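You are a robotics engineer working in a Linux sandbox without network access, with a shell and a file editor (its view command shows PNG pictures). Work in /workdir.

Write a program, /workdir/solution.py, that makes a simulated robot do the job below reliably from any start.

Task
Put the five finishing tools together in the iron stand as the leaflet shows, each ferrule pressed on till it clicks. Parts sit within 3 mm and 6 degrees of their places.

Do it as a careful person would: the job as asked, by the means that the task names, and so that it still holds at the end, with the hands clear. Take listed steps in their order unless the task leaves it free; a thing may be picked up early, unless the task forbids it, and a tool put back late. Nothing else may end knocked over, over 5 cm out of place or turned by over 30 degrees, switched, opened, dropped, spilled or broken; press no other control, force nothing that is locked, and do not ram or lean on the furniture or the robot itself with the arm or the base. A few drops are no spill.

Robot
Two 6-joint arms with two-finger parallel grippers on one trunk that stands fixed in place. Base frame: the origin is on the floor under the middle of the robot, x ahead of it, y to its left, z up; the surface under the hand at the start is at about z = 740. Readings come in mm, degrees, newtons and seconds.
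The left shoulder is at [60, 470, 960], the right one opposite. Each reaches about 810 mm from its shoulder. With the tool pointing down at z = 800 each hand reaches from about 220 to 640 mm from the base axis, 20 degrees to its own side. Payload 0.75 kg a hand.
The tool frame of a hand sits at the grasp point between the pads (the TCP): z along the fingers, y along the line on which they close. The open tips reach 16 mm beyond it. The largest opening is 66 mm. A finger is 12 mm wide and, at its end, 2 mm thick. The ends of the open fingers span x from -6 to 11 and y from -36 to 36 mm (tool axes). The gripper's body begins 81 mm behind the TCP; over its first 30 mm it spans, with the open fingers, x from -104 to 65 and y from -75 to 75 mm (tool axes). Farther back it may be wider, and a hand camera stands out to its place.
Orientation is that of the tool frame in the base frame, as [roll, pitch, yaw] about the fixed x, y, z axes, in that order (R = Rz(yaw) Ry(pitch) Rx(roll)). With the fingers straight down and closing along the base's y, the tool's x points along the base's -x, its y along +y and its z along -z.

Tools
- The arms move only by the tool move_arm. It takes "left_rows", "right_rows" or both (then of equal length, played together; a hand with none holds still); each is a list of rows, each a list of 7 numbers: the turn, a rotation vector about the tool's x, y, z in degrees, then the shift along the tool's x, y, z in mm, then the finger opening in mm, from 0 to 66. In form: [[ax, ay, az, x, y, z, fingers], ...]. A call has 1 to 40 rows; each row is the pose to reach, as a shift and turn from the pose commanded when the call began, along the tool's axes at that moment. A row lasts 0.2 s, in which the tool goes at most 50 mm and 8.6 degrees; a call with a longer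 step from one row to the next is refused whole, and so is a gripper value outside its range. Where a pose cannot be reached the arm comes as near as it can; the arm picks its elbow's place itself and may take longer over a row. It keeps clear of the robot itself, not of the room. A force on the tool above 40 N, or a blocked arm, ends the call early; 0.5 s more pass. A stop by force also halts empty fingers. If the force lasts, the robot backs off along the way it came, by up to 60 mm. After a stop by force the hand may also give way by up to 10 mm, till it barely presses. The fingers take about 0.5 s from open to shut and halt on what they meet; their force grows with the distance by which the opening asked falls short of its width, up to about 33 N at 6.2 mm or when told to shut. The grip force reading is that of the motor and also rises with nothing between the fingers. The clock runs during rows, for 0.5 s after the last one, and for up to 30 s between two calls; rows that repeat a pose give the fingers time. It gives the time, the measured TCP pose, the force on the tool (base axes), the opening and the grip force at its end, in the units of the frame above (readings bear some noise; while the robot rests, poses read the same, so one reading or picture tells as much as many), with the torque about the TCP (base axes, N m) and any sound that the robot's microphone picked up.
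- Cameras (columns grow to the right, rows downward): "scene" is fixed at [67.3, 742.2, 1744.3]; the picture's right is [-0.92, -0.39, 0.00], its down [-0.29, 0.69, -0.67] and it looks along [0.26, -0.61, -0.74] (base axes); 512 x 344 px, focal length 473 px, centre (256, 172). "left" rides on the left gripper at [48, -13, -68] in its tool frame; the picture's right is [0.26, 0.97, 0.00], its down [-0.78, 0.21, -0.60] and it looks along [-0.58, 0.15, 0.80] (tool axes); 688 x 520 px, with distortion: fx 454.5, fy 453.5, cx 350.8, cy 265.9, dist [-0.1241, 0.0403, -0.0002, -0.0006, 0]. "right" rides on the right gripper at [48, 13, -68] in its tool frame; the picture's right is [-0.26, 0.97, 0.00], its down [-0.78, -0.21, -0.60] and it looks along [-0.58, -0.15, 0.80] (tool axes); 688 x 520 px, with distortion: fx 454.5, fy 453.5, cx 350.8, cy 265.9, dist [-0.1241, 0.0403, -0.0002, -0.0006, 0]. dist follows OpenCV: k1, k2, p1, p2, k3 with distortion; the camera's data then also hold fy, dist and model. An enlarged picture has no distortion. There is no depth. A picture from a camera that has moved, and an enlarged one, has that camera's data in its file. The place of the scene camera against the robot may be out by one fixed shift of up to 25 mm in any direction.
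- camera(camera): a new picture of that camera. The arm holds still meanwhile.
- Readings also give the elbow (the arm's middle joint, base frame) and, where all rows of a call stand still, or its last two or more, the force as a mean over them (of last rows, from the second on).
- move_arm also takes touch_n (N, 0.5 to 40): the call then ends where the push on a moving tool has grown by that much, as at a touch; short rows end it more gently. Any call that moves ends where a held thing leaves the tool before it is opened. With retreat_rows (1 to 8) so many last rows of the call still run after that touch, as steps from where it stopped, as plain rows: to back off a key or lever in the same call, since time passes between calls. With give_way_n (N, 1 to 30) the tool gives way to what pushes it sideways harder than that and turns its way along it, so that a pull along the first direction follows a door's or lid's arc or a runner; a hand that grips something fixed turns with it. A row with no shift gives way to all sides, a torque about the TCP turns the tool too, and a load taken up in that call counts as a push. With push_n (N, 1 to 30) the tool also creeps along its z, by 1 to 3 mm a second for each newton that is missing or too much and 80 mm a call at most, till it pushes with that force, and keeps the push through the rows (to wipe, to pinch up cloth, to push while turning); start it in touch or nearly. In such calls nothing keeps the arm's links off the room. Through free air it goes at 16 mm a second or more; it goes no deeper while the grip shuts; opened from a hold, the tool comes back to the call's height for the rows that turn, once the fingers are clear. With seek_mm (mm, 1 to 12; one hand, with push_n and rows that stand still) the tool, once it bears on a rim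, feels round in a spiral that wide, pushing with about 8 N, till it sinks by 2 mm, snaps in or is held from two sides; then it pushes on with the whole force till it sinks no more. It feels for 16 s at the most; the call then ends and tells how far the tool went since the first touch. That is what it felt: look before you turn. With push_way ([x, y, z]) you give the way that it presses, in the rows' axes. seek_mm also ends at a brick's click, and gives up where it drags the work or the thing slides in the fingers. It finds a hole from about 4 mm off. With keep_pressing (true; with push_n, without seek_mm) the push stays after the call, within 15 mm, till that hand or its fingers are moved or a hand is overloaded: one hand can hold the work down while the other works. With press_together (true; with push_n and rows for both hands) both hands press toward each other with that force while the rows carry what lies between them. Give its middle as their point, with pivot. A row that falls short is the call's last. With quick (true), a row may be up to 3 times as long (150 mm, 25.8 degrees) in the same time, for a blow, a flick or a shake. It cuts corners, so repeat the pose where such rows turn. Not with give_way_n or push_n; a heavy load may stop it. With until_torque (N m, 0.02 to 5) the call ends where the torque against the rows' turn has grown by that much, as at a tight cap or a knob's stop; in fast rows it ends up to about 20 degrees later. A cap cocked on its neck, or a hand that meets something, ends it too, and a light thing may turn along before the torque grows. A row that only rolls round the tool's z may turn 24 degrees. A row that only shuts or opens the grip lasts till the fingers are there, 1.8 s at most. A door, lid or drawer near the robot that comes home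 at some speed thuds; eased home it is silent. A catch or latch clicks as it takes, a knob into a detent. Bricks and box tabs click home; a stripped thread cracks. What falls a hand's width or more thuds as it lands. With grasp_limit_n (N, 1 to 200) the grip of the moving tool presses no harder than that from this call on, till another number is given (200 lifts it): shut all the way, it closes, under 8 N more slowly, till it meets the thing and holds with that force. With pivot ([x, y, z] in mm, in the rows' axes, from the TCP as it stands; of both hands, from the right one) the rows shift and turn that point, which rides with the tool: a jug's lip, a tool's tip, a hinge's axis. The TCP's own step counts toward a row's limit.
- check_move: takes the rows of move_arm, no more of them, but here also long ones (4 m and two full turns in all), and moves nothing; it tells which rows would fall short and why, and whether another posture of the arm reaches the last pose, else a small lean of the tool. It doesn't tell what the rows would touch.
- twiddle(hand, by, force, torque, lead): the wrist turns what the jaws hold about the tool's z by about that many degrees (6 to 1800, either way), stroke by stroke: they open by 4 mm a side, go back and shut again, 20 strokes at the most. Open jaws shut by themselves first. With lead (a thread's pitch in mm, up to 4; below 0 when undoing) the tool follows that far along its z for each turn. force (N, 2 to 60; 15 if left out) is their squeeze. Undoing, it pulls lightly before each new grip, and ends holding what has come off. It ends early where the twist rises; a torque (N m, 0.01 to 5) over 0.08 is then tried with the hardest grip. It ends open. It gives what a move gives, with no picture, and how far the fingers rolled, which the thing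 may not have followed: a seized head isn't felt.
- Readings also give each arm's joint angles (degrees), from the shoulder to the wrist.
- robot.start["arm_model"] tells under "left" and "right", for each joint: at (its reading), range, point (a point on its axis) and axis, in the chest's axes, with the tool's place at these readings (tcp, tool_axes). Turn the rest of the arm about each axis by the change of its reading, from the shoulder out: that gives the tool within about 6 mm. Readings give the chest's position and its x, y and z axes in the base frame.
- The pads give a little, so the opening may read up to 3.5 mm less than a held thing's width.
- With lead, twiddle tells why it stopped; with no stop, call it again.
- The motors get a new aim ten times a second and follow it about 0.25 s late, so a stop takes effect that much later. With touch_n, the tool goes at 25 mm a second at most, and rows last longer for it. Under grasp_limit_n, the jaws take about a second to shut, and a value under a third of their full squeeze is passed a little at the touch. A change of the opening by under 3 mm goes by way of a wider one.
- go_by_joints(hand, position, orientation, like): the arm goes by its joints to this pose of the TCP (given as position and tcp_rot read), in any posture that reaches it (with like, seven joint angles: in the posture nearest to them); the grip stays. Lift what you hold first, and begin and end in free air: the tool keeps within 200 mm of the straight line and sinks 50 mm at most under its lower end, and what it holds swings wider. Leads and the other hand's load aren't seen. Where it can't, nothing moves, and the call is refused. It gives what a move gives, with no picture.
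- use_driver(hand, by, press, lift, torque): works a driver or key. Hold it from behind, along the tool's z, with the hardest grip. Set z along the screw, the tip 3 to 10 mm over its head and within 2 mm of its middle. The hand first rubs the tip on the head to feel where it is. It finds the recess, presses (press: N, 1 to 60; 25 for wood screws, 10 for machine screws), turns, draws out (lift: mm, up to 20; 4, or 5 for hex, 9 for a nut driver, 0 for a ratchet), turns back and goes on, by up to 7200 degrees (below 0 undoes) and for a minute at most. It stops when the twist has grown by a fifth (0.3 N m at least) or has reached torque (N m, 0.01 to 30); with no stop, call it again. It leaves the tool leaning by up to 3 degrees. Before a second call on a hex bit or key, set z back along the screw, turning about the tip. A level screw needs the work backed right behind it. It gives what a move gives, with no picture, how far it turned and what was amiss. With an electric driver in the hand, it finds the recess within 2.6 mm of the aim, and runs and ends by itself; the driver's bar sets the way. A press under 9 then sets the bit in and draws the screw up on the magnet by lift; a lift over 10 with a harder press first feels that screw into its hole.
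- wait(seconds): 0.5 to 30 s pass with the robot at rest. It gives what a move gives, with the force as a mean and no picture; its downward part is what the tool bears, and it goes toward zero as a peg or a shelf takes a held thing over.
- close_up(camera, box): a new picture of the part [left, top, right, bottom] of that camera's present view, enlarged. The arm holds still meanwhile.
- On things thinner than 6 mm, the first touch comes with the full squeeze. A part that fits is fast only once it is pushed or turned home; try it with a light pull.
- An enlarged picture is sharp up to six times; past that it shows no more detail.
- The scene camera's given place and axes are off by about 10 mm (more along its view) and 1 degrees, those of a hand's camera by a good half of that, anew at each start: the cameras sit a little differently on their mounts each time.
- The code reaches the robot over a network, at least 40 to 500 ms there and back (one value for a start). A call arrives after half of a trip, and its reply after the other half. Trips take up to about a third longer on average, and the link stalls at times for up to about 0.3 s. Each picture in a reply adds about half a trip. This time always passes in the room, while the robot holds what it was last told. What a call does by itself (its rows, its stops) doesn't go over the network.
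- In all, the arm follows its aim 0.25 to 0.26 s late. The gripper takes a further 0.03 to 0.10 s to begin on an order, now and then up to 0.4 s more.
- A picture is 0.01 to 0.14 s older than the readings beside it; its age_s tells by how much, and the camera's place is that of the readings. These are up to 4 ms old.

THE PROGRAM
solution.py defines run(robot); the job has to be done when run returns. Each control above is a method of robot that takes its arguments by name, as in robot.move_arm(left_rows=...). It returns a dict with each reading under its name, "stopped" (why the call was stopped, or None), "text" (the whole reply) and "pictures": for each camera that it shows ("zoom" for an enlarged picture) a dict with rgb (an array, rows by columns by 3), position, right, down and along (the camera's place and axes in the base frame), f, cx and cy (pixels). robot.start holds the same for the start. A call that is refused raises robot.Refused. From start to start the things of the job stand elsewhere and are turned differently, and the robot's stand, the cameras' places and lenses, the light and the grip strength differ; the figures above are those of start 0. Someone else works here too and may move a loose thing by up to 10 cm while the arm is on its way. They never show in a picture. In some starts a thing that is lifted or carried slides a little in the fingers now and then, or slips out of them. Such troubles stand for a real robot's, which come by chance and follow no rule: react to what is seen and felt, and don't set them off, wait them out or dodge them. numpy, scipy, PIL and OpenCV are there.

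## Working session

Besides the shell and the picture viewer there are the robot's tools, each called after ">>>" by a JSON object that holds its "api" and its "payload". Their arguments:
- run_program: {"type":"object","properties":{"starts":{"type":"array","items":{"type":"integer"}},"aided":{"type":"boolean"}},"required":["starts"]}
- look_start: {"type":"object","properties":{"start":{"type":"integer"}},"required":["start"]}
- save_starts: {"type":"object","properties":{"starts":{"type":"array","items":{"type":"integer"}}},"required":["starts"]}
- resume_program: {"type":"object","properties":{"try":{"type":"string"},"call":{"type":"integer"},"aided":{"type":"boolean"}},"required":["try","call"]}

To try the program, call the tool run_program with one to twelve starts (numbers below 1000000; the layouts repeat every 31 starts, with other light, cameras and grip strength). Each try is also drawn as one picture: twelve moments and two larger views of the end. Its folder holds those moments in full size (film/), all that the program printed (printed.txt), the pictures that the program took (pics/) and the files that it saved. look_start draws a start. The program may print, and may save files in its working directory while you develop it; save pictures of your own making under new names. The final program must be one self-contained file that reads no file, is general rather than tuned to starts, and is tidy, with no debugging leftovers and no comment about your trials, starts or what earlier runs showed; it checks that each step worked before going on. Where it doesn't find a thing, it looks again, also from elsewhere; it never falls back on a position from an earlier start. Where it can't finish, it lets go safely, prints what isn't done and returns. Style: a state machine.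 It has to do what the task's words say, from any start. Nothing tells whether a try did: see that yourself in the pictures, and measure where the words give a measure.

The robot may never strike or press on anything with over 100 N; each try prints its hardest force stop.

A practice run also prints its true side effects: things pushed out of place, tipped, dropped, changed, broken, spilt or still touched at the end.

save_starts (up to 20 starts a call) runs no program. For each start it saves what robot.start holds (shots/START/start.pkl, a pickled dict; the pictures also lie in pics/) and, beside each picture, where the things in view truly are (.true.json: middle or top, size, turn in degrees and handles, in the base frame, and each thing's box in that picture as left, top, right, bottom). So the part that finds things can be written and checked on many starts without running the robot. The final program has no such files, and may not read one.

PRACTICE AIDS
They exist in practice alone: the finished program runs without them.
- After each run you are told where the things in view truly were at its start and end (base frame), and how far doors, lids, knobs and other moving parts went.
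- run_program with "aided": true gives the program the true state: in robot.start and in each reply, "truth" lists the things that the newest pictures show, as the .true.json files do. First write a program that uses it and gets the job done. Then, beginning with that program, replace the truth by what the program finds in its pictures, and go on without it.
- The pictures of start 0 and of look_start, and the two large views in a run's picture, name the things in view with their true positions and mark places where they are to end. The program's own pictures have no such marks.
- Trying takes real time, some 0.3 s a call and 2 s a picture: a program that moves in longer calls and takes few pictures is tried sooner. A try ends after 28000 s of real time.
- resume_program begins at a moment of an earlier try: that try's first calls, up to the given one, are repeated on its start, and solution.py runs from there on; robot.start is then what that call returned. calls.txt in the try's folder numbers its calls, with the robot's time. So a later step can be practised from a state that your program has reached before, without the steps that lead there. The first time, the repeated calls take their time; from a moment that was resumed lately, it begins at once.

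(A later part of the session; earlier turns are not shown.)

```bash
cd /workdir; cat src/d_arm.py; cat dev/lib.py dev/exp.py
```

```text
# ---------------------------------------------------------------------------------------------------------------------
# The arms: waist, shoulder, elbow, forearm roll, wrist and tool roll
# ---------------------------------------------------------------------------------------------------------------------

SHOULDERS = {"left": (60, 470, 960), "right": (60, -470, 960)}
UPPER_ARM, FOREARM, HAND = (59.55, 0, 300), 300.0, 199.73
JOINTS = [(2, (0, 0, 0)), (1, (0, 0, 0)), (1, UPPER_ARM), (2, (0, 0, FOREARM)), (1, (0, 0, 0)), (2, (0, 0, HAND))]
LOWEST = np.array([-150, -70, 24, -160, -98, -165]) * DEG
HIGHEST = np.array([150, 66, 160, 160, 118, 165]) * DEG
PLAY = np.array([0.3, 0.65, 0.55, 0.2, 0.2, 0.3]) * DEG         # how far friction lets each joint trail its aim
SCATTER = np.array([0.09, 0.18, 0.3, 0.1, 0.2, 0.2]) * DEG      # how far a driven joint misses
SAG = np.array([[0, 0, 0], [1.0, 0.5, 0.2], [0, 0.7, 0.15], [0, 0, 2.3], [0, 0, 0.7], [0, 0, 0]]) * DEG
OPEN = 66.0


def links(base, q):
    frames = [base]
    for k, (axis, origin) in enumerate(JOINTS):
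        frames.append(frames[-1] @ spin(axis, q[..., k], origin))
    return frames[1:]


def joints_for(base, T, near=np.zeros(6)):
    """The joint angles that put the tool at one pose or at each of many; NaN where that is too far."""
    T = inv(base) @ T
    wrist = T[..., :3, 3] - HAND * T[..., :3, 2]
    upper, crank = norm(UPPER_ARM), np.arctan2(UPPER_ARM[0], UPPER_ARM[2])
    cosine = (norm(wrist) ** 2 - upper ** 2 - FOREARM ** 2) / (2 * upper * FOREARM)
    bend = np.arccos(np.where(abs(cosine) <= 1, cosine, np.nan))
    waist = np.arctan2(wrist[..., 1], wrist[..., 0])
    lean = np.arctan2(norm(wrist[..., :2]), wrist[..., 2])
    lean = lean - np.arctan2(FOREARM * np.sin(bend), upper + FOREARM * cosine)
    M = spin(1, -lean - bend) @ spin(2, -waist) @ T
    q = np.stack([waist, lean - crank, bend + crank, np.arctan2(M[..., 1, 2], M[..., 0, 2]),
                  np.arccos(np.clip(M[..., 2, 2], -1, 1)), np.arctan2(M[..., 2, 1], -M[..., 2, 0])], -1)
    flipped = wrap(q * [1, 1, 1, 1, -1, 1] + np.array([0, 0, 0, np.pi, 0, np.pi]))
    cost = [abs(c - near)[..., 3] * 2 + abs(c - near)[..., 5] + 20 * ~within_limits(c) for c in (q, flipped)]
    return np.where((cost[0] <= cost[1])[..., None], q, flipped)


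def within_limits(q, margin=0.0):
    return ((q > LOWEST + margin) & (q < HIGHEST - margin)).all(-1)


def jacobian(frames):
    """How each joint nudges the tool."""
    axes = np.array([frame[:3, axis] for frame, (axis, _) in zip(frames, JOINTS)])
    levers = np.array([frames[-1][:3, 3] - frame[:3, 3] for frame in frames])
    return np.c_[np.cross(axes, levers), axes].T


def sag(q):
    """How far gravity pulls each joint off its aim."""
    frames = links(np.eye(4), q)
    spans = np.diff([frames[k][..., :3, 3] for k in (1, 2, 3, 5)], axis=0) / FOREARM
    axes = np.stack([frame[..., :3, axis] for frame, (axis, _) in zip(frames, JOINTS)])
    return np.einsum("js,j...x,s...x->...j", SAG, axes, np.cross(UP, spans))


class Arm:
    """Drives one arm to joint readings. A joint trails its aim by its sag, by its play and by a rest that is learnt."""

    def __init__(self, robot, side):
        self.robot, self.side = robot, side
        self.base = pose(None, SHOULDERS[side])
        self.signs = np.array([-1, 1, 1, -1, 1, -1] if side == "left" else [1] * 6)
        self.aim = None                     # the commanded tool pose
        self.way = np.zeros(6)              # which way each joint was last driven
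        self.trim = np.zeros(6)
        self.opening = OPEN
        self.read(robot.start)

    def read(self, reply):
        value = lambda name: np.array(reply[f"{self.side}_{name}"], float)
        coarse = np.delete(value("joint angles"), 2) * self.signs * DEG
        frames = links(self.base, coarse)
        tool = pose(Rotation.from_euler("xyz", value("tcp_rot") * DEG).as_matrix(), value("position"))
        weights = np.repeat([1 / 0.06, 1 / (0.06 * DEG)], 3)
        A = np.r_[jacobian(frames) * weights[:, None], np.eye(6) / (0.03 * DEG)]
        self.q = coarse + np.linalg.lstsq(A, np.r_[gap(frames[-1], tool) * weights, np.zeros(6)], rcond=None)[0]
        self.width, self.force = float(value("grip_width")), value("ft_force")
        self.reply = reply

    def aim_for(self, q, way):
        return links(self.base, q - sag(q) - self.trim + PLAY * way)[-1]

    def jump(self, q):
        """Goes by the robot's own joint move, after which the commanded pose is known."""
        aim = self.aim_for(q, 0)
        like = np.insert(q * self.signs / DEG, 2, 0)
        angles = Rotation.from_matrix(aim[:3, :3]).as_euler("xyz", degrees=True)
        self.read(self.robot.go_by_joints(hand=self.side, position=aim[:3, 3].tolist(), orientation=angles.tolist(),
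                                          like=like.tolist()))
        self.aim = aim

    def send(self, aims, openings=None, **options):
        """Commands tool poses, one a row. Tells whether all of them ran."""
        openings = np.broadcast_to(self.opening if openings is None else openings, len(aims))
        steps = inv(self.aim) @ np.array(aims)
        rows = [[*(rotvec(T[:3, :3]) / DEG), *T[:3, 3], w] for T, w in zip(steps, openings)]
        reply = self.robot.move_arm(**{f"{self.side}_rows": np.round(rows, 4).tolist()}, **options)
        self.aim, self.opening = aims[-1], float(openings[-1])
        self.read(reply)
        return not reply["stopped"]

    def follow(self, path, pace=30.0, **options):
        """Runs through joint waypoints, at most so many mm a row, easing in and out."""
        path = np.r_[[self.q], path]
        fine = np.concatenate([np.linspace(a, b, 8, endpoint=False) for a, b in zip(path, path[1:])] + [path[-1:]])
        tools = links(self.base, fine)[-1]
        strides = [max(norm(s[:3]), 280 * norm(s[3:]), 1e-6) for s in map(gap, tools, tools[1:])]
        marks = np.r_[0, np.cumsum(strides)]
        count = int(marks[-1] / pace) + 1
        speeds = np.ones(1) if count == 1 else np.r_[0.3, 0.7, np.ones(count - 1), 0.7, 0.3]
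        q = np.array([np.interp(np.cumsum(speeds) / speeds.sum() * marks[-1], marks, c) for c in fine.T]).T
        aims = []
        for before, after in zip(np.r_[[self.q], q], q):
            self.way = np.where(abs(after - before) > 0.02 * DEG, np.sign(after - before), self.way)
            aims.append(self.aim_for(after, self.way))
        aims = spaced(self.aim, aims)
        return all(self.send(aims[k:k + 40], **options) for k in range(0, len(aims), 40))

    def nudge(self, change):
        """Turns some joints a little; the others are aimed at the middle of their play, where they stay put."""
        goal = self.q + change
        self.way = np.sign(change)
        done = self.send(spaced(self.aim, [self.aim_for(goal, self.way)]))
        self.trim = np.clip(self.trim + 0.25 * (self.q - goal), -1.0 * DEG, 1.0 * DEG)
        return done


def cheapest_change(J, error):
    """The joint change that best removes a weighted error, counting the scatter of each joint that is driven."""
    options = []
    for chosen in itertools.product((0, 1), repeat=6):
        A = J * chosen
        change = np.linalg.solve(A.T @ A + np.eye(6) / (3 * DEG) ** 2, A.T @ error) * chosen
        options.append((norm(error - A @ change) ** 2 + ((A * SCATTER) ** 2).sum(), change))
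    return min(options[1:], key=lambda option: option[0])[1]


def spaced(start, aims):
    """The aims, with more between them where a row would be too long."""
    result = []
    for a, b in zip([start, *aims], aims):
        step = gap(a, b)
        count = int(max(norm(step[:3]) / 48, norm(step[3:]) / (8.3 * DEG))) + 1
        result += [nudged(a, step * k / count) for k in range(1, count + 1)]
    return result
import glob,pickle,sys
for _f in sorted(glob.glob('/workdir/src/*.py')):
    exec(compile(open(_f).read(),_f,'exec'))
np.set_printoptions(precision=2,suppress=True,linewidth=200,sign=' ',floatmode='fixed')
DOWN=spin(1,np.pi)
def toolpose(side,p,tilt,az=0,roll=0):
    d=np.array(p)-SHOULDERS[side]
    return spin(2,heading(d)+az*DEG,p)@spin(1,np.pi-tilt*DEG)@spin(2,roll*DEG)
from lib import *
CAL=pickle.load(open('/workdir/tmp/cal0.pkl','rb'))
class Rig:
    def __init__(s,robot,start=0):
        s.robot=robot; s.arms={h:Arm(robot,h) for h in SHOULDERS}; s.base={}; s.off={}; s.mount={}; s.log=[]; s.pics=[]
        for h,a in s.arms.items():
            M,c=CAL[start,h]; s.base[h]=pose(rot([c[9]*DEG,c[10]*DEG,0]),SHOULDERS[h]+c[6:9]); s.off[h]=c[:6]*DEG*a.signs
            s.mount[h]=nudged(M,np.r_[c[11:14],c[14:17]*DEG])
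    def q(s,h,T,near=1):
        q=joints_for(s.base[h],T,s.arms[h].q*near)-s.off[h]
        assert np.all(q>LOWEST-.1) and np.all(q<HIGHEST+.1),(h,q/DEG)
        return q
    def tool(s,h): return links(s.base[h],s.arms[h].q+s.off[h])[-1]
    def go(s,h,T,**k): return s.arms[h].follow([s.q(h,T,0)],**k)
    def line(s,h,T,pace=8,**k):
        T0=s.tool(h); d=gap(T0,T); n=int(norm(d[:3])/10)+1
        return s.arms[h].follow([s.q(h,nudged(T0,d*i/n)) for i in range(1,n+1)],pace=pace,**k)
    def settle(s,h,T,tip=(0,0,0),tol=.5,n=10,hold=1):
        a=s.arms[h]; q=s.q(h,T); errs=[]
        for i in range(n):
            e=apply(T,tip)-apply(s.tool(h),tip); errs.append(norm(e[:2]))
            if norm(e[:2])<tol and abs(e[2])<3*tol and norm(gap(s.tool(h),T)[3:])<1*DEG: break
            dq=q-a.q; way=np.where(abs(dq)>.03*DEG,np.sign(dq),a.way)
            if i: a.trim-=np.where(way==a.way,.3*dq,0)
            a.way=way; a.send([a.aim_for(q,way*(abs(dq)>.03*DEG))]*hold)
        s.log.append(('settle',h,errs)); return np.array(errs)
    def grip(s,h,w,**k):
        a=s.arms[h]; a.send([a.aim]*2,w,**k); return a.width
    def say(s,h,tag,T=None):
        a=s.arms[h]; t=s.tool(h); r=a.reply
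        extra=[l for l in r['text'].split('\n') if not l.startswith(('left','right','chest','time'))]
        print(tag,t[:3,3],'' if T is None else gap(T,t)*[1,1,1,1/DEG,1/DEG,1/DEG],'F',a.force,'w',a.width,r[h+'_grasp_force'],*extra)
    def look(s,h,P,dist,tilt,az=0,roll=0):
        T=toolpose(h,P,tilt,az,roll); return shifted(T,-T[:3,:3]@apply(s.mount[h],[0,0,dist]))
    def zoom(s,h,P,half,tag):
        cam=s.tool(h)@s.mount[h]; c=apply(inv(cam),P); x=c[:2]/c[2]; u=x*(1-.124*(x@x)+.04*(x@x)**2)*454+[350,265]; r=max(half*454/c[2],43)
        b=np.array([u[0]-r*4/3,u[1]-r,u[0]+r*4/3,u[1]+r]); d=np.maximum(0,-b[:2])-np.maximum(0,b[2:]-[688,520])
        p=s.robot.close_up(camera=h,box=[int(v) for v in b+np.r_[d,d]])['pictures']['zoom']; s.keep(h,p,tag)
    def full(s,h,tag): s.keep(h,s.robot.camera(camera=h)['pictures'][h],tag)
    def keep(s,h,p,tag): s.pics.append(dict(tag=tag,h=h,pic=p,tools={k:s.tool(k) for k in s.arms},q={k:a.q for k,a in s.arms.items()},w={k:a.width for k,a in s.arms.items()},cam=s.tool(h)@s.mount[h]))
    def save(s): pickle.dump((s.pics,s.log),open('out.pkl','wb'))
```

```bash
cd /workdir; cat dev/shapes_p.py dev/ba.py dev/cal0.py dev/mont.py; cat solution.py
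```

```text
# parametric shapes, for measuring
exec(open('/workdir/src/a_math.py').read()); exec(open('/workdir/src/b_shape.py').read())
P0=dict(pitch=48,hr=12.7,hc=1.4,hcz=1.4,sc=1.0,sl=250,sw=48,sfoot=1.5,
  Hb=11,Hbz=1.5,Hr=12,H1=12,H2=11.6,H3=10.5,H4=9.7,Hs=76.5,Ht=7.5,Hh=3.3,Htop=90,
  Fr=9.75,Fi=7.8,Fh=13.5,
  tr=3,tl=20,sr=6,sz=38,fz=45,pz=48,top=51,f0=6,grow=1.0,
  starR=13,starI=5.2,starP=14,ringR=12,ringI=7,ringP=12.6,barL=15,barW=2.7,barPL=16,barPW=6.5,crossL=12,crossW=2.8,crossPL=13,crossPW=3.5,triR=13.9,triP=15,
  bl=200,bw=40,bh=28,bp=40,br=3.6)
def stand(p):
    s=Shape(); c=p['sc']; L,W=p['sl'],p['sw']
    rings=[level(rectangle(L,W),p['sfoot']),level(rectangle(L,W),34-c),level(rectangle(L-2*c,W-2*c),34)]
    s.loft(rings,creases=(1,),upright_creases=False).solid(*rings)
    for i in range(5):
        s.turned([(p['hr']+p['hc'],34),(p['hr'],34-p['hcz']),(p['hr'],34-p['hcz']-.01)],creases=(1,),caps=(1,1),centre=((i-2)*p['pitch'],0))
    e=s.edges; keep=~((abs(e[:,0])<L/2-5)&(abs(e[:,1])<W/2-5)&(np.minimum(e[:,2],e[:,5])<34-p['hcz']-.005)); s.edges=e[keep]
    s.hulls=[hull_planes(np.r_[rings[0],level(rectangle(L,W),34-p['hcz']-.3)])]
    return s
def handle(p):
    body=[(p['Hb'],0),(p['Hr'],p['Hbz']),(p['Hr'],44),(p['H1'],52),(p['H2'],60),(p['H3'],67),(p['H4'],71),(p['H4'],p['Hs'])]
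    ten=[(p['Ht'],p['Hs']),(p['Ht'],p['Htop'])]
    return Shape().turned(body+ten+[(p['Hh'],p['Htop'])],creases=(8,10),caps=(-1,1)).turned_solid(body).turned_solid(ten)
def ferrule(p):
    return Shape().turned([(p['Fi'],0),(p['Fr'],0),(p['Fr'],p['Fh']),(p['Fi'],p['Fh'])],creases=(0,1,2,3)).turned_solid([(p['Fr'],0),(p['Fr'],p['Fh'])])
def poly(r,n,a0=90): return circle(r,n)@rz(a0*DEG)[:2,:2].T
def crosspts(l,w): return np.concatenate([np.array([[l,-w],[l,w],[w,w]])@rz(k*np.pi/2)[:2,:2].T for k in range(4)])
def head(kind,p):
    s=Shape(); t=p['tr']
    tang=[(t*.38,t*.08),(t*.71,t*.29),(t*.92,t*.62),(t,t),(t,p['tl'])]; sh=[(p['sr'],p['tl']),(p['sr'],p['sz'])]
    s.turned(tang+sh,creases=(4,5,6)).turned_solid(tang).turned_solid(sh)
    if kind=='star':
        motif=np.stack([poly(p['starR'],5),poly(p['starI'],5,126)],1).reshape(-1,2); plate=poly(p['starP'],5)
    if kind=='ring': motif=circle(p['ringR']); plate=circle(p['ringP'],32)
    if kind=='bar': motif=rectangle(2*p['barL'],2*p['barW']); plate=rectangle(2*p['barPL'],2*p['barPW'])
    if kind=='cross': motif=crosspts(p['crossL'],p['crossW']); plate=crosspts(p['crossPL'],p['crossPW']).reshape(4,3,2)[:,:2].reshape(-1,2)
    if kind=='triangle': motif=poly(p['triR'],3); plate=poly(p['triP'],3)
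    base=plate*p['f0']/norm(plate).max() if kind!='bar' else rectangle(2*p.get('barB',5),2*p.get('barBW',5))
    if kind=='triangle': base=poly(p.get('triB',7),3)
    rings=[level(base,p['sz']),level(plate,p['fz']),level(plate,p['pz'])]
    s.loft(rings,creases=(2,)).solid(*rings)
    rings=[level(motif,p['pz']),level(motif,p['top'])]
    s.loft(rings,creases=(0,1) if kind!='ring' else (0,1),upright_creases=False)
    if kind=='ring':
        s.turned([(p['ringI'],p['top']),(p['ringI'],p['top']-.01)],creases=(0,),caps=(1,1))
    if kind in('star','cross'):
        n=len(motif)
        if kind=='star':
            for k in range(5): s.solid(*[level(np.r_[motif[[2*k,(2*k+3)%10,(2*k+7)%10]]],z) for z in(p['pz'],p['top'])])
        else:
            for a,b in((p['crossL'],p['crossW']),(p['crossW'],p['crossL'])): s.solid(*[level(rectangle(2*a,2*b),z) for z in(p['pz'],p['top'])])
    else: s.solid(*rings)
    return s
def block(p):
    s=Shape(); rings=[level(rectangle(p['bl'],p['bw']),z) for z in(0,p['bh'])]
    s.loft(rings,creases=(1,)).solid(*rings)
    for i in range(5): s.turned([(p['br'],p['bh']),(p['br']-.01,p['bh'])],creases=(0,),caps=(1,1),centre=((i-2)*p['bp'],0))
    return s
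P0.update(pitch=50,bl=174,bw=44,bh=27,bp=35.5,br=3.4,hr=12.25,hc=1.25,sfoot=2.8,Hb=10.5,Hr=11.75,H1=11.75,H2=11.3,H3=10.3,H4=9.85,Ht=7.5,Hh=3.15,
  gxa=-2.5,gxb=7.5,gzt=16,gy0=0.3,gt0=1.5,gxc=-24,gxd=28,gy1=5.5,gy2=26.5)
def finger(p,side=1):
    sec=lambda xa,xb,ya,yb,z: level(np.array([[xb,ya],[xb,yb],[xa,yb],[xa,ya]]) if side>0 else np.array([[xb,-yb],[xb,-ya],[xa,-ya],[xa,-yb]]),z)
    f=(p['gzt']+22)/(p['gzt']+35); mix=lambda a,b:a+(b-a)*f
    rings=[sec(mix(p['gxa'],p['gxc']),mix(p['gxb'],p['gxd']),mix(p['gy0'],p['gy1']),mix(p['gy0']+p['gt0'],p['gy2']),-22),sec(p['gxa'],p['gxb'],p['gy0'],p['gy0']+p['gt0'],p['gzt'])]
    s=Shape().loft(rings).solid(*rings); s.edges=s.edges[np.maximum(s.edges[:,2],s.edges[:,5])>-21.9]
    return s
# offline bundle adjustment with free camera poses and free shape parameters
import sys,pickle; sys.path.insert(0,'/workdir/dev')
from shapes_p import *
from mont import mont
exec(open('/workdir/src/c_view.py').read())
np.set_printoptions(precision=2,suppress=True,linewidth=200,sign=' ')
def make(kind,p):
    return {'stand':stand,'handle':handle,'ferrule':ferrule,'block':block}[kind](p) if kind in('stand','handle','ferrule','block') else head(kind,p)
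def draw(pic,items,scale=1):
    im=cv2.resize((255*(pic.rgb/255.)**.7).astype(np.uint8),None,fx=scale,fy=scale,interpolation=cv2.INTER_CUBIC)
    for sh,T in items:
        X,u,n=pic.outline(sh,T,3/scale*1.5)
        for a in u: cv2.circle(im,tuple(int(v) for v in np.round(((a+.5)*scale-.5)*8)),6,(0,255,255),-1,cv2.LINE_AA,3)
    return im
def visible(pic,cam,objs,k,spacing):
    sh,T=objs[k]; Tc=inv(cam)@T
    X,u,n=pic.outline(sh,Tc,spacing)
    if len(X)==0: return X,u,n
    W=apply(T,X); keep=np.ones(len(X),bool)
    for j,(s2,T2) in enumerate(objs):
        if j!=k: I=inv(T2); keep&=~s2.hides(apply(I,cam[:3,3]),apply(I,W),1.0)
    if hasattr(pic,'mask'): keep&=sample(pic.mask,u)<.1
    return X[keep],u[keep],n[keep]
def jac(pic,cam,T,X,n):
    W=apply(T,X); C=apply(inv(cam),W); f=pic.focal[0]
    g=np.c_[n*f/C[:,2:],-(n*C[:,:2]).sum(1)*f/C[:,2]**2]@cam[:3,:3].T
    return np.c_[g,np.cross(W-T[:3,3],g)],-np.c_[g,np.cross(W-cam[:3,3],g)]
def match(pic,u,n,sig):
    off,st=pic.edge_candidates(u,n,int(3*sig+3))
    sc=np.log(st+1e-3)-off**2/(2*(1.5*sig)**2); b=sc.argmax(1)[:,None]
    r=np.take_along_axis(off,b,1)[:,0]; s=np.take_along_axis(st,b,1)[:,0]
    w=np.clip((s-1.5)/4,0,1)/(1+(r/sig)**2)**2
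    return r,w
def shift_search(pic,u,n,reach):
    t=cv2.GaussianBlur(pic.tone,(0,0),1.0); gx=cv2.Sobel(t,-1,1,0)/8; gy=cv2.Sobel(t,-1,0,1)/8
    S=np.zeros((2*reach+1,)*2,np.float32); b=np.round(np.arctan2(n[:,1],n[:,0])/np.pi*8).astype(int)%8
    m=np.sqrt((gx**2+gy**2).sum(2))
    for k in range(8):
        a=k*np.pi/8; d=norm(gx*np.cos(a)+gy*np.sin(a)); r=np.pad((d/(m+1e-3))**4*m/(m+4),reach)
        for x,y in np.round(u[b==k]).astype(int): S+=r[y:y+2*reach+1,x:x+2*reach+1]
    S=cv2.GaussianBlur(S,(0,0),1.5); y,x=np.unravel_index(S.argmax(),S.shape)
    return np.array([x-reach,y-reach]),S.max()/len(u)
def align_cam(pic,cam,objs,reach=50):
    best=None
    for roll in np.arange(-6,6.1,1.5):
      for dz in (0,):
        c=cam@pose(rz(roll*DEG))
        v=[visible(pic,c,objs,k,6) for k in range(len(objs))]; u=np.concatenate([a[1] for a in v]); n=np.concatenate([a[2] for a in v])
        d,s=shift_search(pic,u,n,reach)
        if best is None or s>best[0]:
            m=u.mean(0); best=(s,c@pose(turn_onto(pic.rays(m+d),pic.rays(m))))
    return best[1],best[0]
def bundle(pics,cams,kinds,Ts,osig,p,free=(),sigs=(4,3,2,1.5,1,1),csig=(10,.1),cams0=None,spacing=5,verbose=True):
    cams=list(cams); Ts=list(Ts); p=dict(p); cams0=cams0 or list(cams); T0=list(Ts); p0=dict(p)
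    nc,no=len(cams),len(Ts); N=6*nc+6*no+len(free)
    for sig in sigs:
        sh={k:make(k,p) for k in set(kinds)}
        dsh={}
        for f in free:
            for k in set(kinds):
                s2=make(k,{**p,f:p[f]+.002})
                if s2.edges.shape==sh[k].edges.shape and abs(s2.edges[:,:6]-sh[k].edges[:,:6]).max()>0: dsh[f,k]=(s2.edges[:,:6]-sh[k].edges[:,:6])/.002
        objs=[(sh[k],T) for k,T in zip(kinds,Ts)]
        H=np.zeros((N,N)); g=np.zeros(N); stat=[]
        for i,(pic,cam) in enumerate(zip(pics,cams)):
            rs=[];ws=[]
            for k in range(no):
                X,u,n=visible(pic,cam,objs,k,spacing)
                if len(X)<3: continue
                zf=max(1,pic.focal[0]/1200) if sig>1.2 else 1
                r,w=match(pic,u,n,sig*zf); Jo,Jc=jac(pic,cam,Ts[k],X,n); J=np.zeros((len(X),N))
                J[:,6*i:6*i+6]=Jc; J[:,6*nc+6*k:6*nc+6*k+6]=Jo
                if any((f,kinds[k]) in dsh for f in free):
                    e=sh[kinds[k]].edges; d=e[:,3:6]-e[:,:3]; t=np.clip(((X[:,None]-e[:,:3])*d).sum(2)/(d*d).sum(1),0,1)
                    j=norm(e[:,:3]+t[...,None]*d-X[:,None]).argmin(1); t=t[np.arange(len(X)),j][:,None]
                    for m,f in enumerate(free):
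                        if (f,kinds[k]) in dsh:
                            D=dsh[f,kinds[k]][j]; J[:,6*nc+6*no+m]=(((D[:,:3]*(1-t)+D[:,3:]*t)@Ts[k][:3,:3].T)*Jo[:,:3]).sum(1)
                H+=J.T@(J*(w/(sig*zf)**2)[:,None]); g+=J.T@(w*r/(sig*zf)**2); rs.append(r); ws.append(w)
            r=np.concatenate(rs); w=np.concatenate(ws); stat.append((w.mean(),np.sqrt((w*r*r).sum()/w.sum())))
        ps=np.concatenate([np.repeat(csig,3)]*nc+list(osig)+[np.full(len(free),2.)])
        e=np.concatenate([gap(c,c0) for c,c0 in zip(cams,cams0)]+[gap(T,t0) for T,t0 in zip(Ts,T0)]+[np.array([p0[f]-p[f] for f in free])])
        H+=np.diag(1/ps**2); g+=e/ps**2; d=np.linalg.solve(H,g)
        cams=[nudged(c,d[6*i:6*i+6]) for i,c in enumerate(cams)]; Ts=[nudged(T,d[6*nc+6*k:6*nc+6*k+6]) for k,T in enumerate(Ts)]
        for m,f in enumerate(free): p[f]+=d[6*nc+6*no+m]
    C=np.sqrt(np.diag(np.linalg.inv(H)))
    if verbose and free: print({f:(round(float(p[f]),2),round(float(C[6*nc+6*no+m]),2)) for m,f in enumerate(free)})
    return cams,Ts,p,np.array(stat),C
def truth_objs(s):
    L=pickle.load(open('/workdir/dev/layouts.pkl','rb'))[s%31]; kinds=[];Ts=[];sg=[]
    for o in L:
        n=o['name']; c=o['centre']
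        k='stand' if 'stand' in n else 'handle' if 'handle' in n else 'ferrule' if n=='ferrule' else None
        if k: kinds.append(k); Ts.append(pose(rz(o['yaw']*DEG),[c[0],c[1],740])); sg.append(np.array([.3,.3,.01,1e-4,1e-4,.005 if k=='stand' else 1e-4]))
    return kinds,Ts,sg
# true tool and camera poses for start 0, from the offline calibration
import sys; sys.path.insert(0,'/workdir/dev')
from ba import *
import base as B
def fkc(h,q,c):
    s=B.SG[h]; q=(np.array(q)+c[:6])*DEG
    T=pose(rot([c[9]*DEG,c[10]*DEG,0])@rz(s*q[0])@ry(q[1]),B.SH[h]+c[6:9])@pose(ry(q[2]),[59.55,0,300])
    return T@pose(rz(s*q[3])@ry(q[4])@rz(s*q[5]),[0,0,300])@pose(None,[0,0,199.73])
def camc(h,q,M,c): return fkc(h,q,c)@nudged(M,np.r_[c[11:14],c[14:17]*DEG])
def solve(h,D):
    from scipy.optimize import least_squares
    M=inv(D[0]['tcp'])@D[0]['given']; qs=[B.ik(h,d['tcp'][:3,3],d['tcp'][:3,:3]) for d in D]
    Ms=np.array([gap(M,inv(d['tcp'])@d['given']) for d in D]); M=nudged(M,Ms.mean(0))
    sg=np.array([1,1,1,3,3,3,5,5,1,.5,.5,6,6,6,.5,.5,.5])
    f=lambda c: np.r_[np.concatenate([gap(camc(h,q,M,c),d['cam'])*np.repeat([1/.3,1/(.06*DEG)],3) for q,d in zip(qs,D)]),c/sg]
    return M,least_squares(f,np.zeros(17),loss='soft_l1').x
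import os
if not os.path.exists('/workdir/tmp/cal0.pkl'):
    data=pickle.load(open('/workdir/tmp/cal006.pkl','rb'))
    pickle.dump({k:solve(k[1],D) for k,D in data.items()},open('/workdir/tmp/cal0.pkl','wb'))
CAL=pickle.load(open('/workdir/tmp/cal0.pkl','rb'))
def tool_true(r,h,s=0): return fkc(h,B.ik(h,r[h+'_position'],B.Rm(r[h+'_tcp_rot'])),CAL[s,h][1])
def mount_true(h,s=0): M,c=CAL[s,h]; return nudged(M,np.r_[c[11:14],c[14:17]*DEG])
def cam_true(pic,h,s=0):
    T=pic.given@inv(CAL[s,h][0]); return fkc(h,B.ik(h,T[:3,3],T[:3,:3]),CAL[s,h][1])@mount_true(h,s)
import cv2,numpy as np
def mont(ims,cols,w=500,labels=None,path='/workdir/tmp/a.png',rgb=True):
    h=int(w*3/4); out=[]
    for i,a in enumerate(ims):
        if a.ndim==2: a=np.dstack([a]*3)
        s=min(w/a.shape[1],h/a.shape[0]); b=cv2.resize(np.ascontiguousarray(a),None,fx=s,fy=s,interpolation=cv2.INTER_AREA if s<1 else cv2.INTER_CUBIC)
        c=np.zeros((h,w,3),np.uint8); c[:b.shape[0],:b.shape[1]]=b[:h,:w,::-1] if rgb else b[:h,:w]
        if labels: cv2.putText(c,str(labels[i]),(4,16),0,0.5,(255,0,255),1,cv2.LINE_AA)
        out.append(c)
    while len(out)%cols: out.append(out[0]*0)
    cv2.imwrite(path,np.vstack([np.hstack(out[i:i+cols]) for i in range(0,len(out),cols)]))
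import sys; sys.path.insert(0,'/workdir/dev')
from exp import *
def run(robot):
    arms={h:Arm(robot,h) for h in SHOULDERS}; out=[]; rng=np.random.default_rng(0)
    h='right'; A=arms[h]
    arms['left'].jump(joints_for(arms['left'].base,toolpose('left',[300,330,1050],0)))
    A.jump(joints_for(A.base,toolpose(h,[500,-100,940],22)))
    W=np.array([1/.3,1/.3,1/1.2,1/(1.2*DEG),1/(1.2*DEG),1/(2*DEG)])
    for p,tilt,az in (([500,-100,940],22,0),([500,20,930],45,0),([480,-70,930],80,20),([400,-200,930],0,0)):
        T0=toolpose(h,p,tilt,az); A.follow([joints_for(A.base,shifted(T0,[0,0,15]))]); print(A.q/DEG)
        for k in range(5):
            T=shifted(T0,rng.normal(0,2,3))
            A.follow([joints_for(A.base,shifted(T,[0,0,15]))]); A.follow([joints_for(A.base,shifted(T,[0,0,1]))],pace=8); errs=[]
            for i in range(15):
                F=links(A.base,A.q); e=gap(F[-1],T); errs.append(norm(e[:2]))
                if norm(e[:2])<.35 and abs(e[2])<1.2: break
                c=cheapest_change(jacobian(F)*W[:,None],e*W); q=A.q; A.nudge(c); out.append((q,c,A.q,A.trim,A.force))
            F=links(A.base,A.q); J=jacobian(F); c=np.array([0,.35*DEG,0,0,0,0]); tr=A.trim; q=A.q; A.nudge(c); A.trim=tr
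            d=gap(F[-1],links(A.base,A.q)[-1])
            print(np.array(errs),'drop',d[:3],(A.q-q)/DEG)
        print('trim',A.trim/DEG)
    pickle.dump(out,open('out.pkl','wb'))
```

View /workdir/start0/pics/000_scene.png

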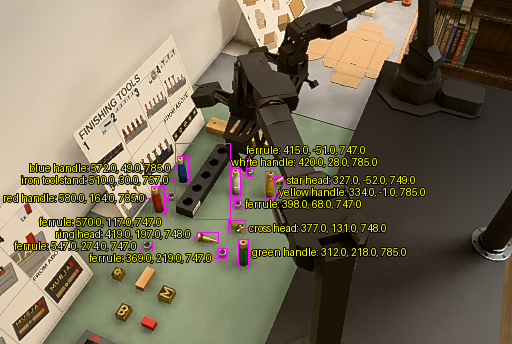

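View /workdir/start0/pics/000_right.png

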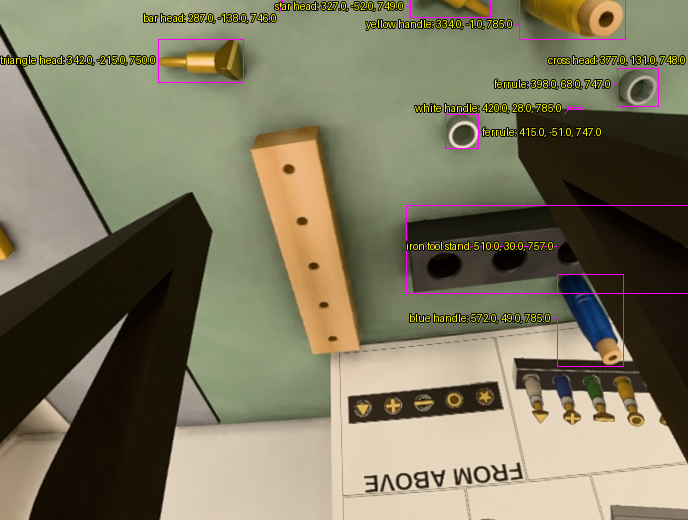

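View /workdir/start0/pics/000_left.png

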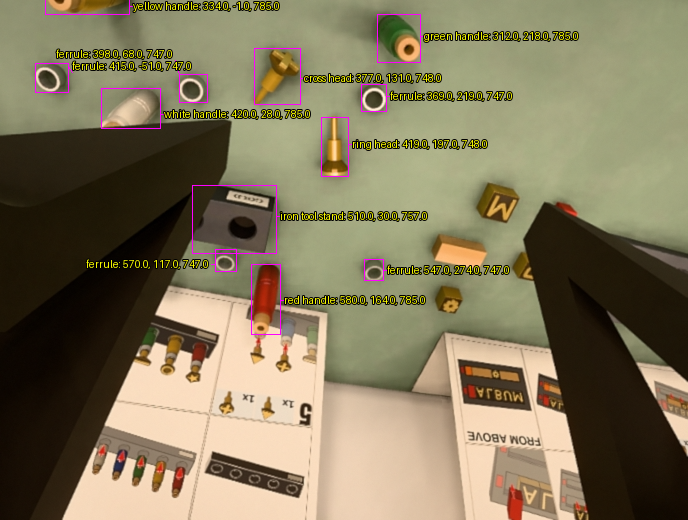

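```bash
cd /workdir
OMP_NUM_THREADS=1 python3 -c "
import pickle,numpy as np
L=pickle.load(open('dev/layouts.pkl','rb'))
for o in L[0]: print(o)
for i in range(31):
    print(i,[(o['name'][:9],o['centre'],o.get('yaw'),o.get('tilt')) for o in L[i] if not any(k in o['name'] for k in('handle','ferrule','head')) or 'block' in o['name']])
S=pickle.load(open('shots/0/start.pkl','rb'))
print(S['arm_model']['right'])
for s in range(0,12):
    S=pickle.load(open(f'shots/{s}/start.pkl','rb')); print(s,S['left_position'],S['right_position'])
print({k:v for k,v in S['pictures']['left'].items() if k!='rgb'})
"
```

```text
{'name': 'iron tool stand', 'centre': [510.0, 30.0, 757.0], 'size': [250.0, 48.0, 34.0], 'yaw': -90.0, 'tilt': 0, 'foot_top_z': [740.0, 774.0], 'box': [406, 205, 706, 293]}
{'name': 'red handle', 'centre': [580.0, 164.0, 785.0], 'size': [24.0, 24.0, 90.0], 'yaw': -111.0, 'tilt': 0, 'foot_top_z': [740.0, 830.0]}
{'name': 'star head', 'centre': [327.0, -52.0, 749.0], 'size': [27.0, 26.0, 51.0], 'yaw': -35.0, 'tilt': 79, 'foot_top_z': [731.0, 767.0], 'box': [410, -14, 490, 17]}
{'name': 'yellow handle', 'centre': [334.0, -1.0, 785.0], 'size': [24.0, 24.0, 90.0], 'yaw': -89.0, 'tilt': 0, 'foot_top_z': [740.0, 830.0], 'box': [519, -11, 625, 39]}
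{'name': 'ring head', 'centre': [419.0, 197.0, 748.0], 'size': [25.0, 25.0, 51.0], 'yaw': 107.0, 'tilt': 78, 'foot_top_z': [728.0, 768.0]}
{'name': 'green handle', 'centre': [312.0, 218.0, 785.0], 'size': [24.0, 24.0, 90.0], 'yaw': -180.0, 'tilt': 0, 'foot_top_z': [740.0, 830.0]}
{'name': 'bar head', 'centre': [287.0, -138.0, 746.0], 'size': [32.0, 13.0, 51.0], 'yaw': 52.0, 'tilt': 90, 'foot_top_z': [740.0, 753.0], 'box': [283, -14, 308, -4]}
{'name': 'blue handle', 'centre': [572.0, 49.0, 785.0], 'size': [24.0, 24.0, 90.0], 'yaw': 55.0, 'tilt': 0, 'foot_top_z': [740.0, 830.0], 'box': [557, 274, 623, 366]}
{'name': 'cross head', 'centre': [377.0, 131.0, 748.0], 'size': [26.0, 26.0, 51.0], 'yaw': -113.0, 'tilt': 77, 'foot_top_z': [730.0, 767.0], 'box': [706, 72, 711, 80]}
{'name': 'white handle', 'centre': [420.0, 28.0, 785.0], 'size': [24.0, 24.0, 90.0], 'yaw': 95.0, 'tilt': 0, 'foot_top_z': [740.0, 830.0], 'box': [568, 107, 583, 109]}
{'name': 'triangle head', 'centre': [342.0, -215.0, 750.0], 'size': [26.0, 23.0, 51.0], 'yaw': 169.0, 'tilt': 87, 'foot_top_z': [737.0, 763.0], 'box': [158, 39, 243, 82]}
{'name': 'ferrule', 'centre': [398.0, 68.0, 747.0], 'size': [20.0, 19.0, 14.0], 'yaw': 90.0, 'tilt': 0, 'foot_top_z': [740.0, 753.0], 'box': [617, 68, 658, 106]}
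{'name': 'ferrule', 'centre': [570.0, 117.0, 747.0], 'size': [20.0, 19.0, 14.0], 'yaw': -118.0, 'tilt': 0, 'foot_top_z': [740.0, 753.0]}
{'name': 'ferrule', 'centre': [547.0, 274.0, 747.0], 'size': [20.0, 19.0, 14.0], 'yaw': 27.0, 'tilt': 0, 'foot_top_z': [740.0, 753.0]}
{'name': 'ferrule', 'centre': [369.0, 219.0, 747.0], 'size': [20.0, 19.0, 14.0], 'yaw': -4.0, 'tilt': 0, 'foot_top_z': [740.0, 753.0]}
{'name': 'ferrule', 'centre': [415.0, -51.0, 747.0], 'size': [20.0, 19.0, 14.0], 'yaw': -62.0, 'tilt': 0, 'foot_top_z': [740.0, 753.0], 'box': [445, 114, 478, 148]}
0 [('iron tool', [510.0, 30.0, 757.0], -90.0, 0)]
1 [('iron tool', [511.0, 54.0, 757.0], 91.0, 0)]
2 [('iron tool', [514.0, 38.0, 757.0], -91.0, 0)]
3 [('iron tool', [475.0, 122.0, 757.0], 92.0, 0)]
4 [('iron tool', [512.0, 122.0, 757.0], -88.0, 0)]
5 [('iron tool', [492.0, 26.0, 757.0], 96.0, 0)]
6 [('iron tool', [560.0, 180.0, 757.0], -90.0, 0)]
7 [('iron tool', [510.0, 30.0, 757.0], -90.0, 0)]
8 [('iron tool', [487.0, -7.0, 757.0], -92.0, 0)]
9 [('iron tool', [510.0, 30.0, 757.0], -90.0, 0)]
10 [('iron tool', [560.0, 80.0, 757.0], -90.0, 0)]
11 [('iron tool', [513.0, 241.0, 757.0], 175.0, 0)]
12 [('iron tool', [507.0, 40.0, 757.0], -90.0, 0)]
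13 [('iron tool', [560.0, 80.0, 757.0], -90.0, 0)]
14 [('iron tool', [553.0, 86.0, 757.0], -87.0, 0)]
15 [('iron tool', [504.0, 73.0, 757.0], -92.0, 0)]
16 [('iron tool', [495.0, 0.0, 757.0], -84.0, 0)]
17 [('iron tool', [611.0, 62.0, 757.0], 82.0, 0)]
18 [('iron tool', [510.0, 30.0, 757.0], -90.0, 0)]
19 [('iron tool', [526.0, 75.0, 757.0], -76.0, 0)]
20 [('iron tool', [553.0, 56.0, 757.0], 87.0, 0)]
21 [('iron tool', [507.0, -3.0, 757.0], -93.0, 0)]
22 [('iron tool', [493.0, 17.0, 757.0], -88.0, 0)]
23 [('iron tool', [341.0, -84.0, 757.0], 173.0, 0)]
24 [('iron tool', [510.0, 41.0, 757.0], -88.0, 0)]
25 [('iron tool', [602.0, 44.0, 757.0], -88.0, 0)]
26 [('iron tool', [481.0, 72.0, 757.0], -84.0, 0)]
27 [('iron tool', [538.0, 82.0, 757.0], -91.0, 0), ('letter m ', [485.0, 420.0, 752.0], -90.0, 0)]
28 [('iron tool', [523.0, 47.0, 757.0], -92.0, 0)]
29 [('iron tool', [584.0, 99.0, 757.0], -89.0, 0)]
30 [('iron tool', [491.0, 78.0, 757.0], -93.0, 0)]
{'at': [52.3, 18.79, 0.0, 79.74, 0.06, 82.72, 52.07], 'range': [[-175.0, 175.0], [-104.0, 70.0], [0.0, 0.0], [2.0, 178.0], [-175.0, 175.0], [-105.0, 126.0], [-175.0, 175.0]], 'point': [[60.0, -470.0, -48.0], [60.0, -470.0, 0.0], [60.0, -470.0, 0.0], [153.6, -348.9, 264.8], [274.5, -192.4, 235.1], [335.0, -114.2, 220.3], [333.5, -115.9, 115.6]], 'axis': [[0.0, 0.0, 1.0], [-0.7912, 0.6115, 0.0], [0.0, 0.0, 0.0], [-0.7912, 0.6115, 0.0], [0.6048, 0.7825, -0.1484], [-0.7911, 0.6117, 0.0011], [-0.0143, -0.0167, -0.9998]], 'slides': [False, False, False, False, False, False, False], 'tcp': [332.2, -117.5, 20.6], 'tool_axes': [[-0.9999, -0.0029, 0.0135], [-0.0031, 0.9999, -0.0167], [-0.0135, -0.0167, -0.9998]]}
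0 [310.7, 169.1, 1075.9] [332.2, -117.4, 980.6]
1 [319.5, 150.9, 1006.9] [270.1, -102.7, 1072.0]
2 [302.2, 184.4, 1075.7] [338.0, -98.2, 1025.0]
3 [357.5, 217.3, 1023.1] [281.7, -62.8, 1072.8]
4 [416.8, 326.4, 1001.7] [349.4, -33.3, 992.8]
5 [322.8, 267.2, 1091.9] [280.0, -71.3, 1075.2]
6 [334.2, 251.4, 1017.4] [280.7, -66.2, 1060.8]
7 [358.0, 215.1, 1029.9] [262.4, -121.9, 1066.5]
8 [377.2, 179.1, 986.1] [341.2, -88.2, 1040.7]
9 [356.1, 218.8, 1065.2] [277.4, -81.3, 1076.0]
10 [366.6, 201.5, 1041.4] [279.1, -71.6, 1053.3]
11 [410.1, 322.0, 1027.5] [349.7, -18.6, 958.9]
{'position': array([ 363.7,  307.7, 1096.8]), 'right': array([-0.2556,  0.9667,  0.0137]), 'down': array([0.7882, 0.2002, 0.5819]), 'along': array([ 0.5598,  0.1595, -0.8132]), 'f': 454.5, 'cx': 350.8, 'cy': 265.9, 'fy': 453.5, 'dist': array([-0.1241,  0.0403, -0.0002, -0.0006,  0.    ]), 'model': 'radial', 'age_s': 0.044}
```

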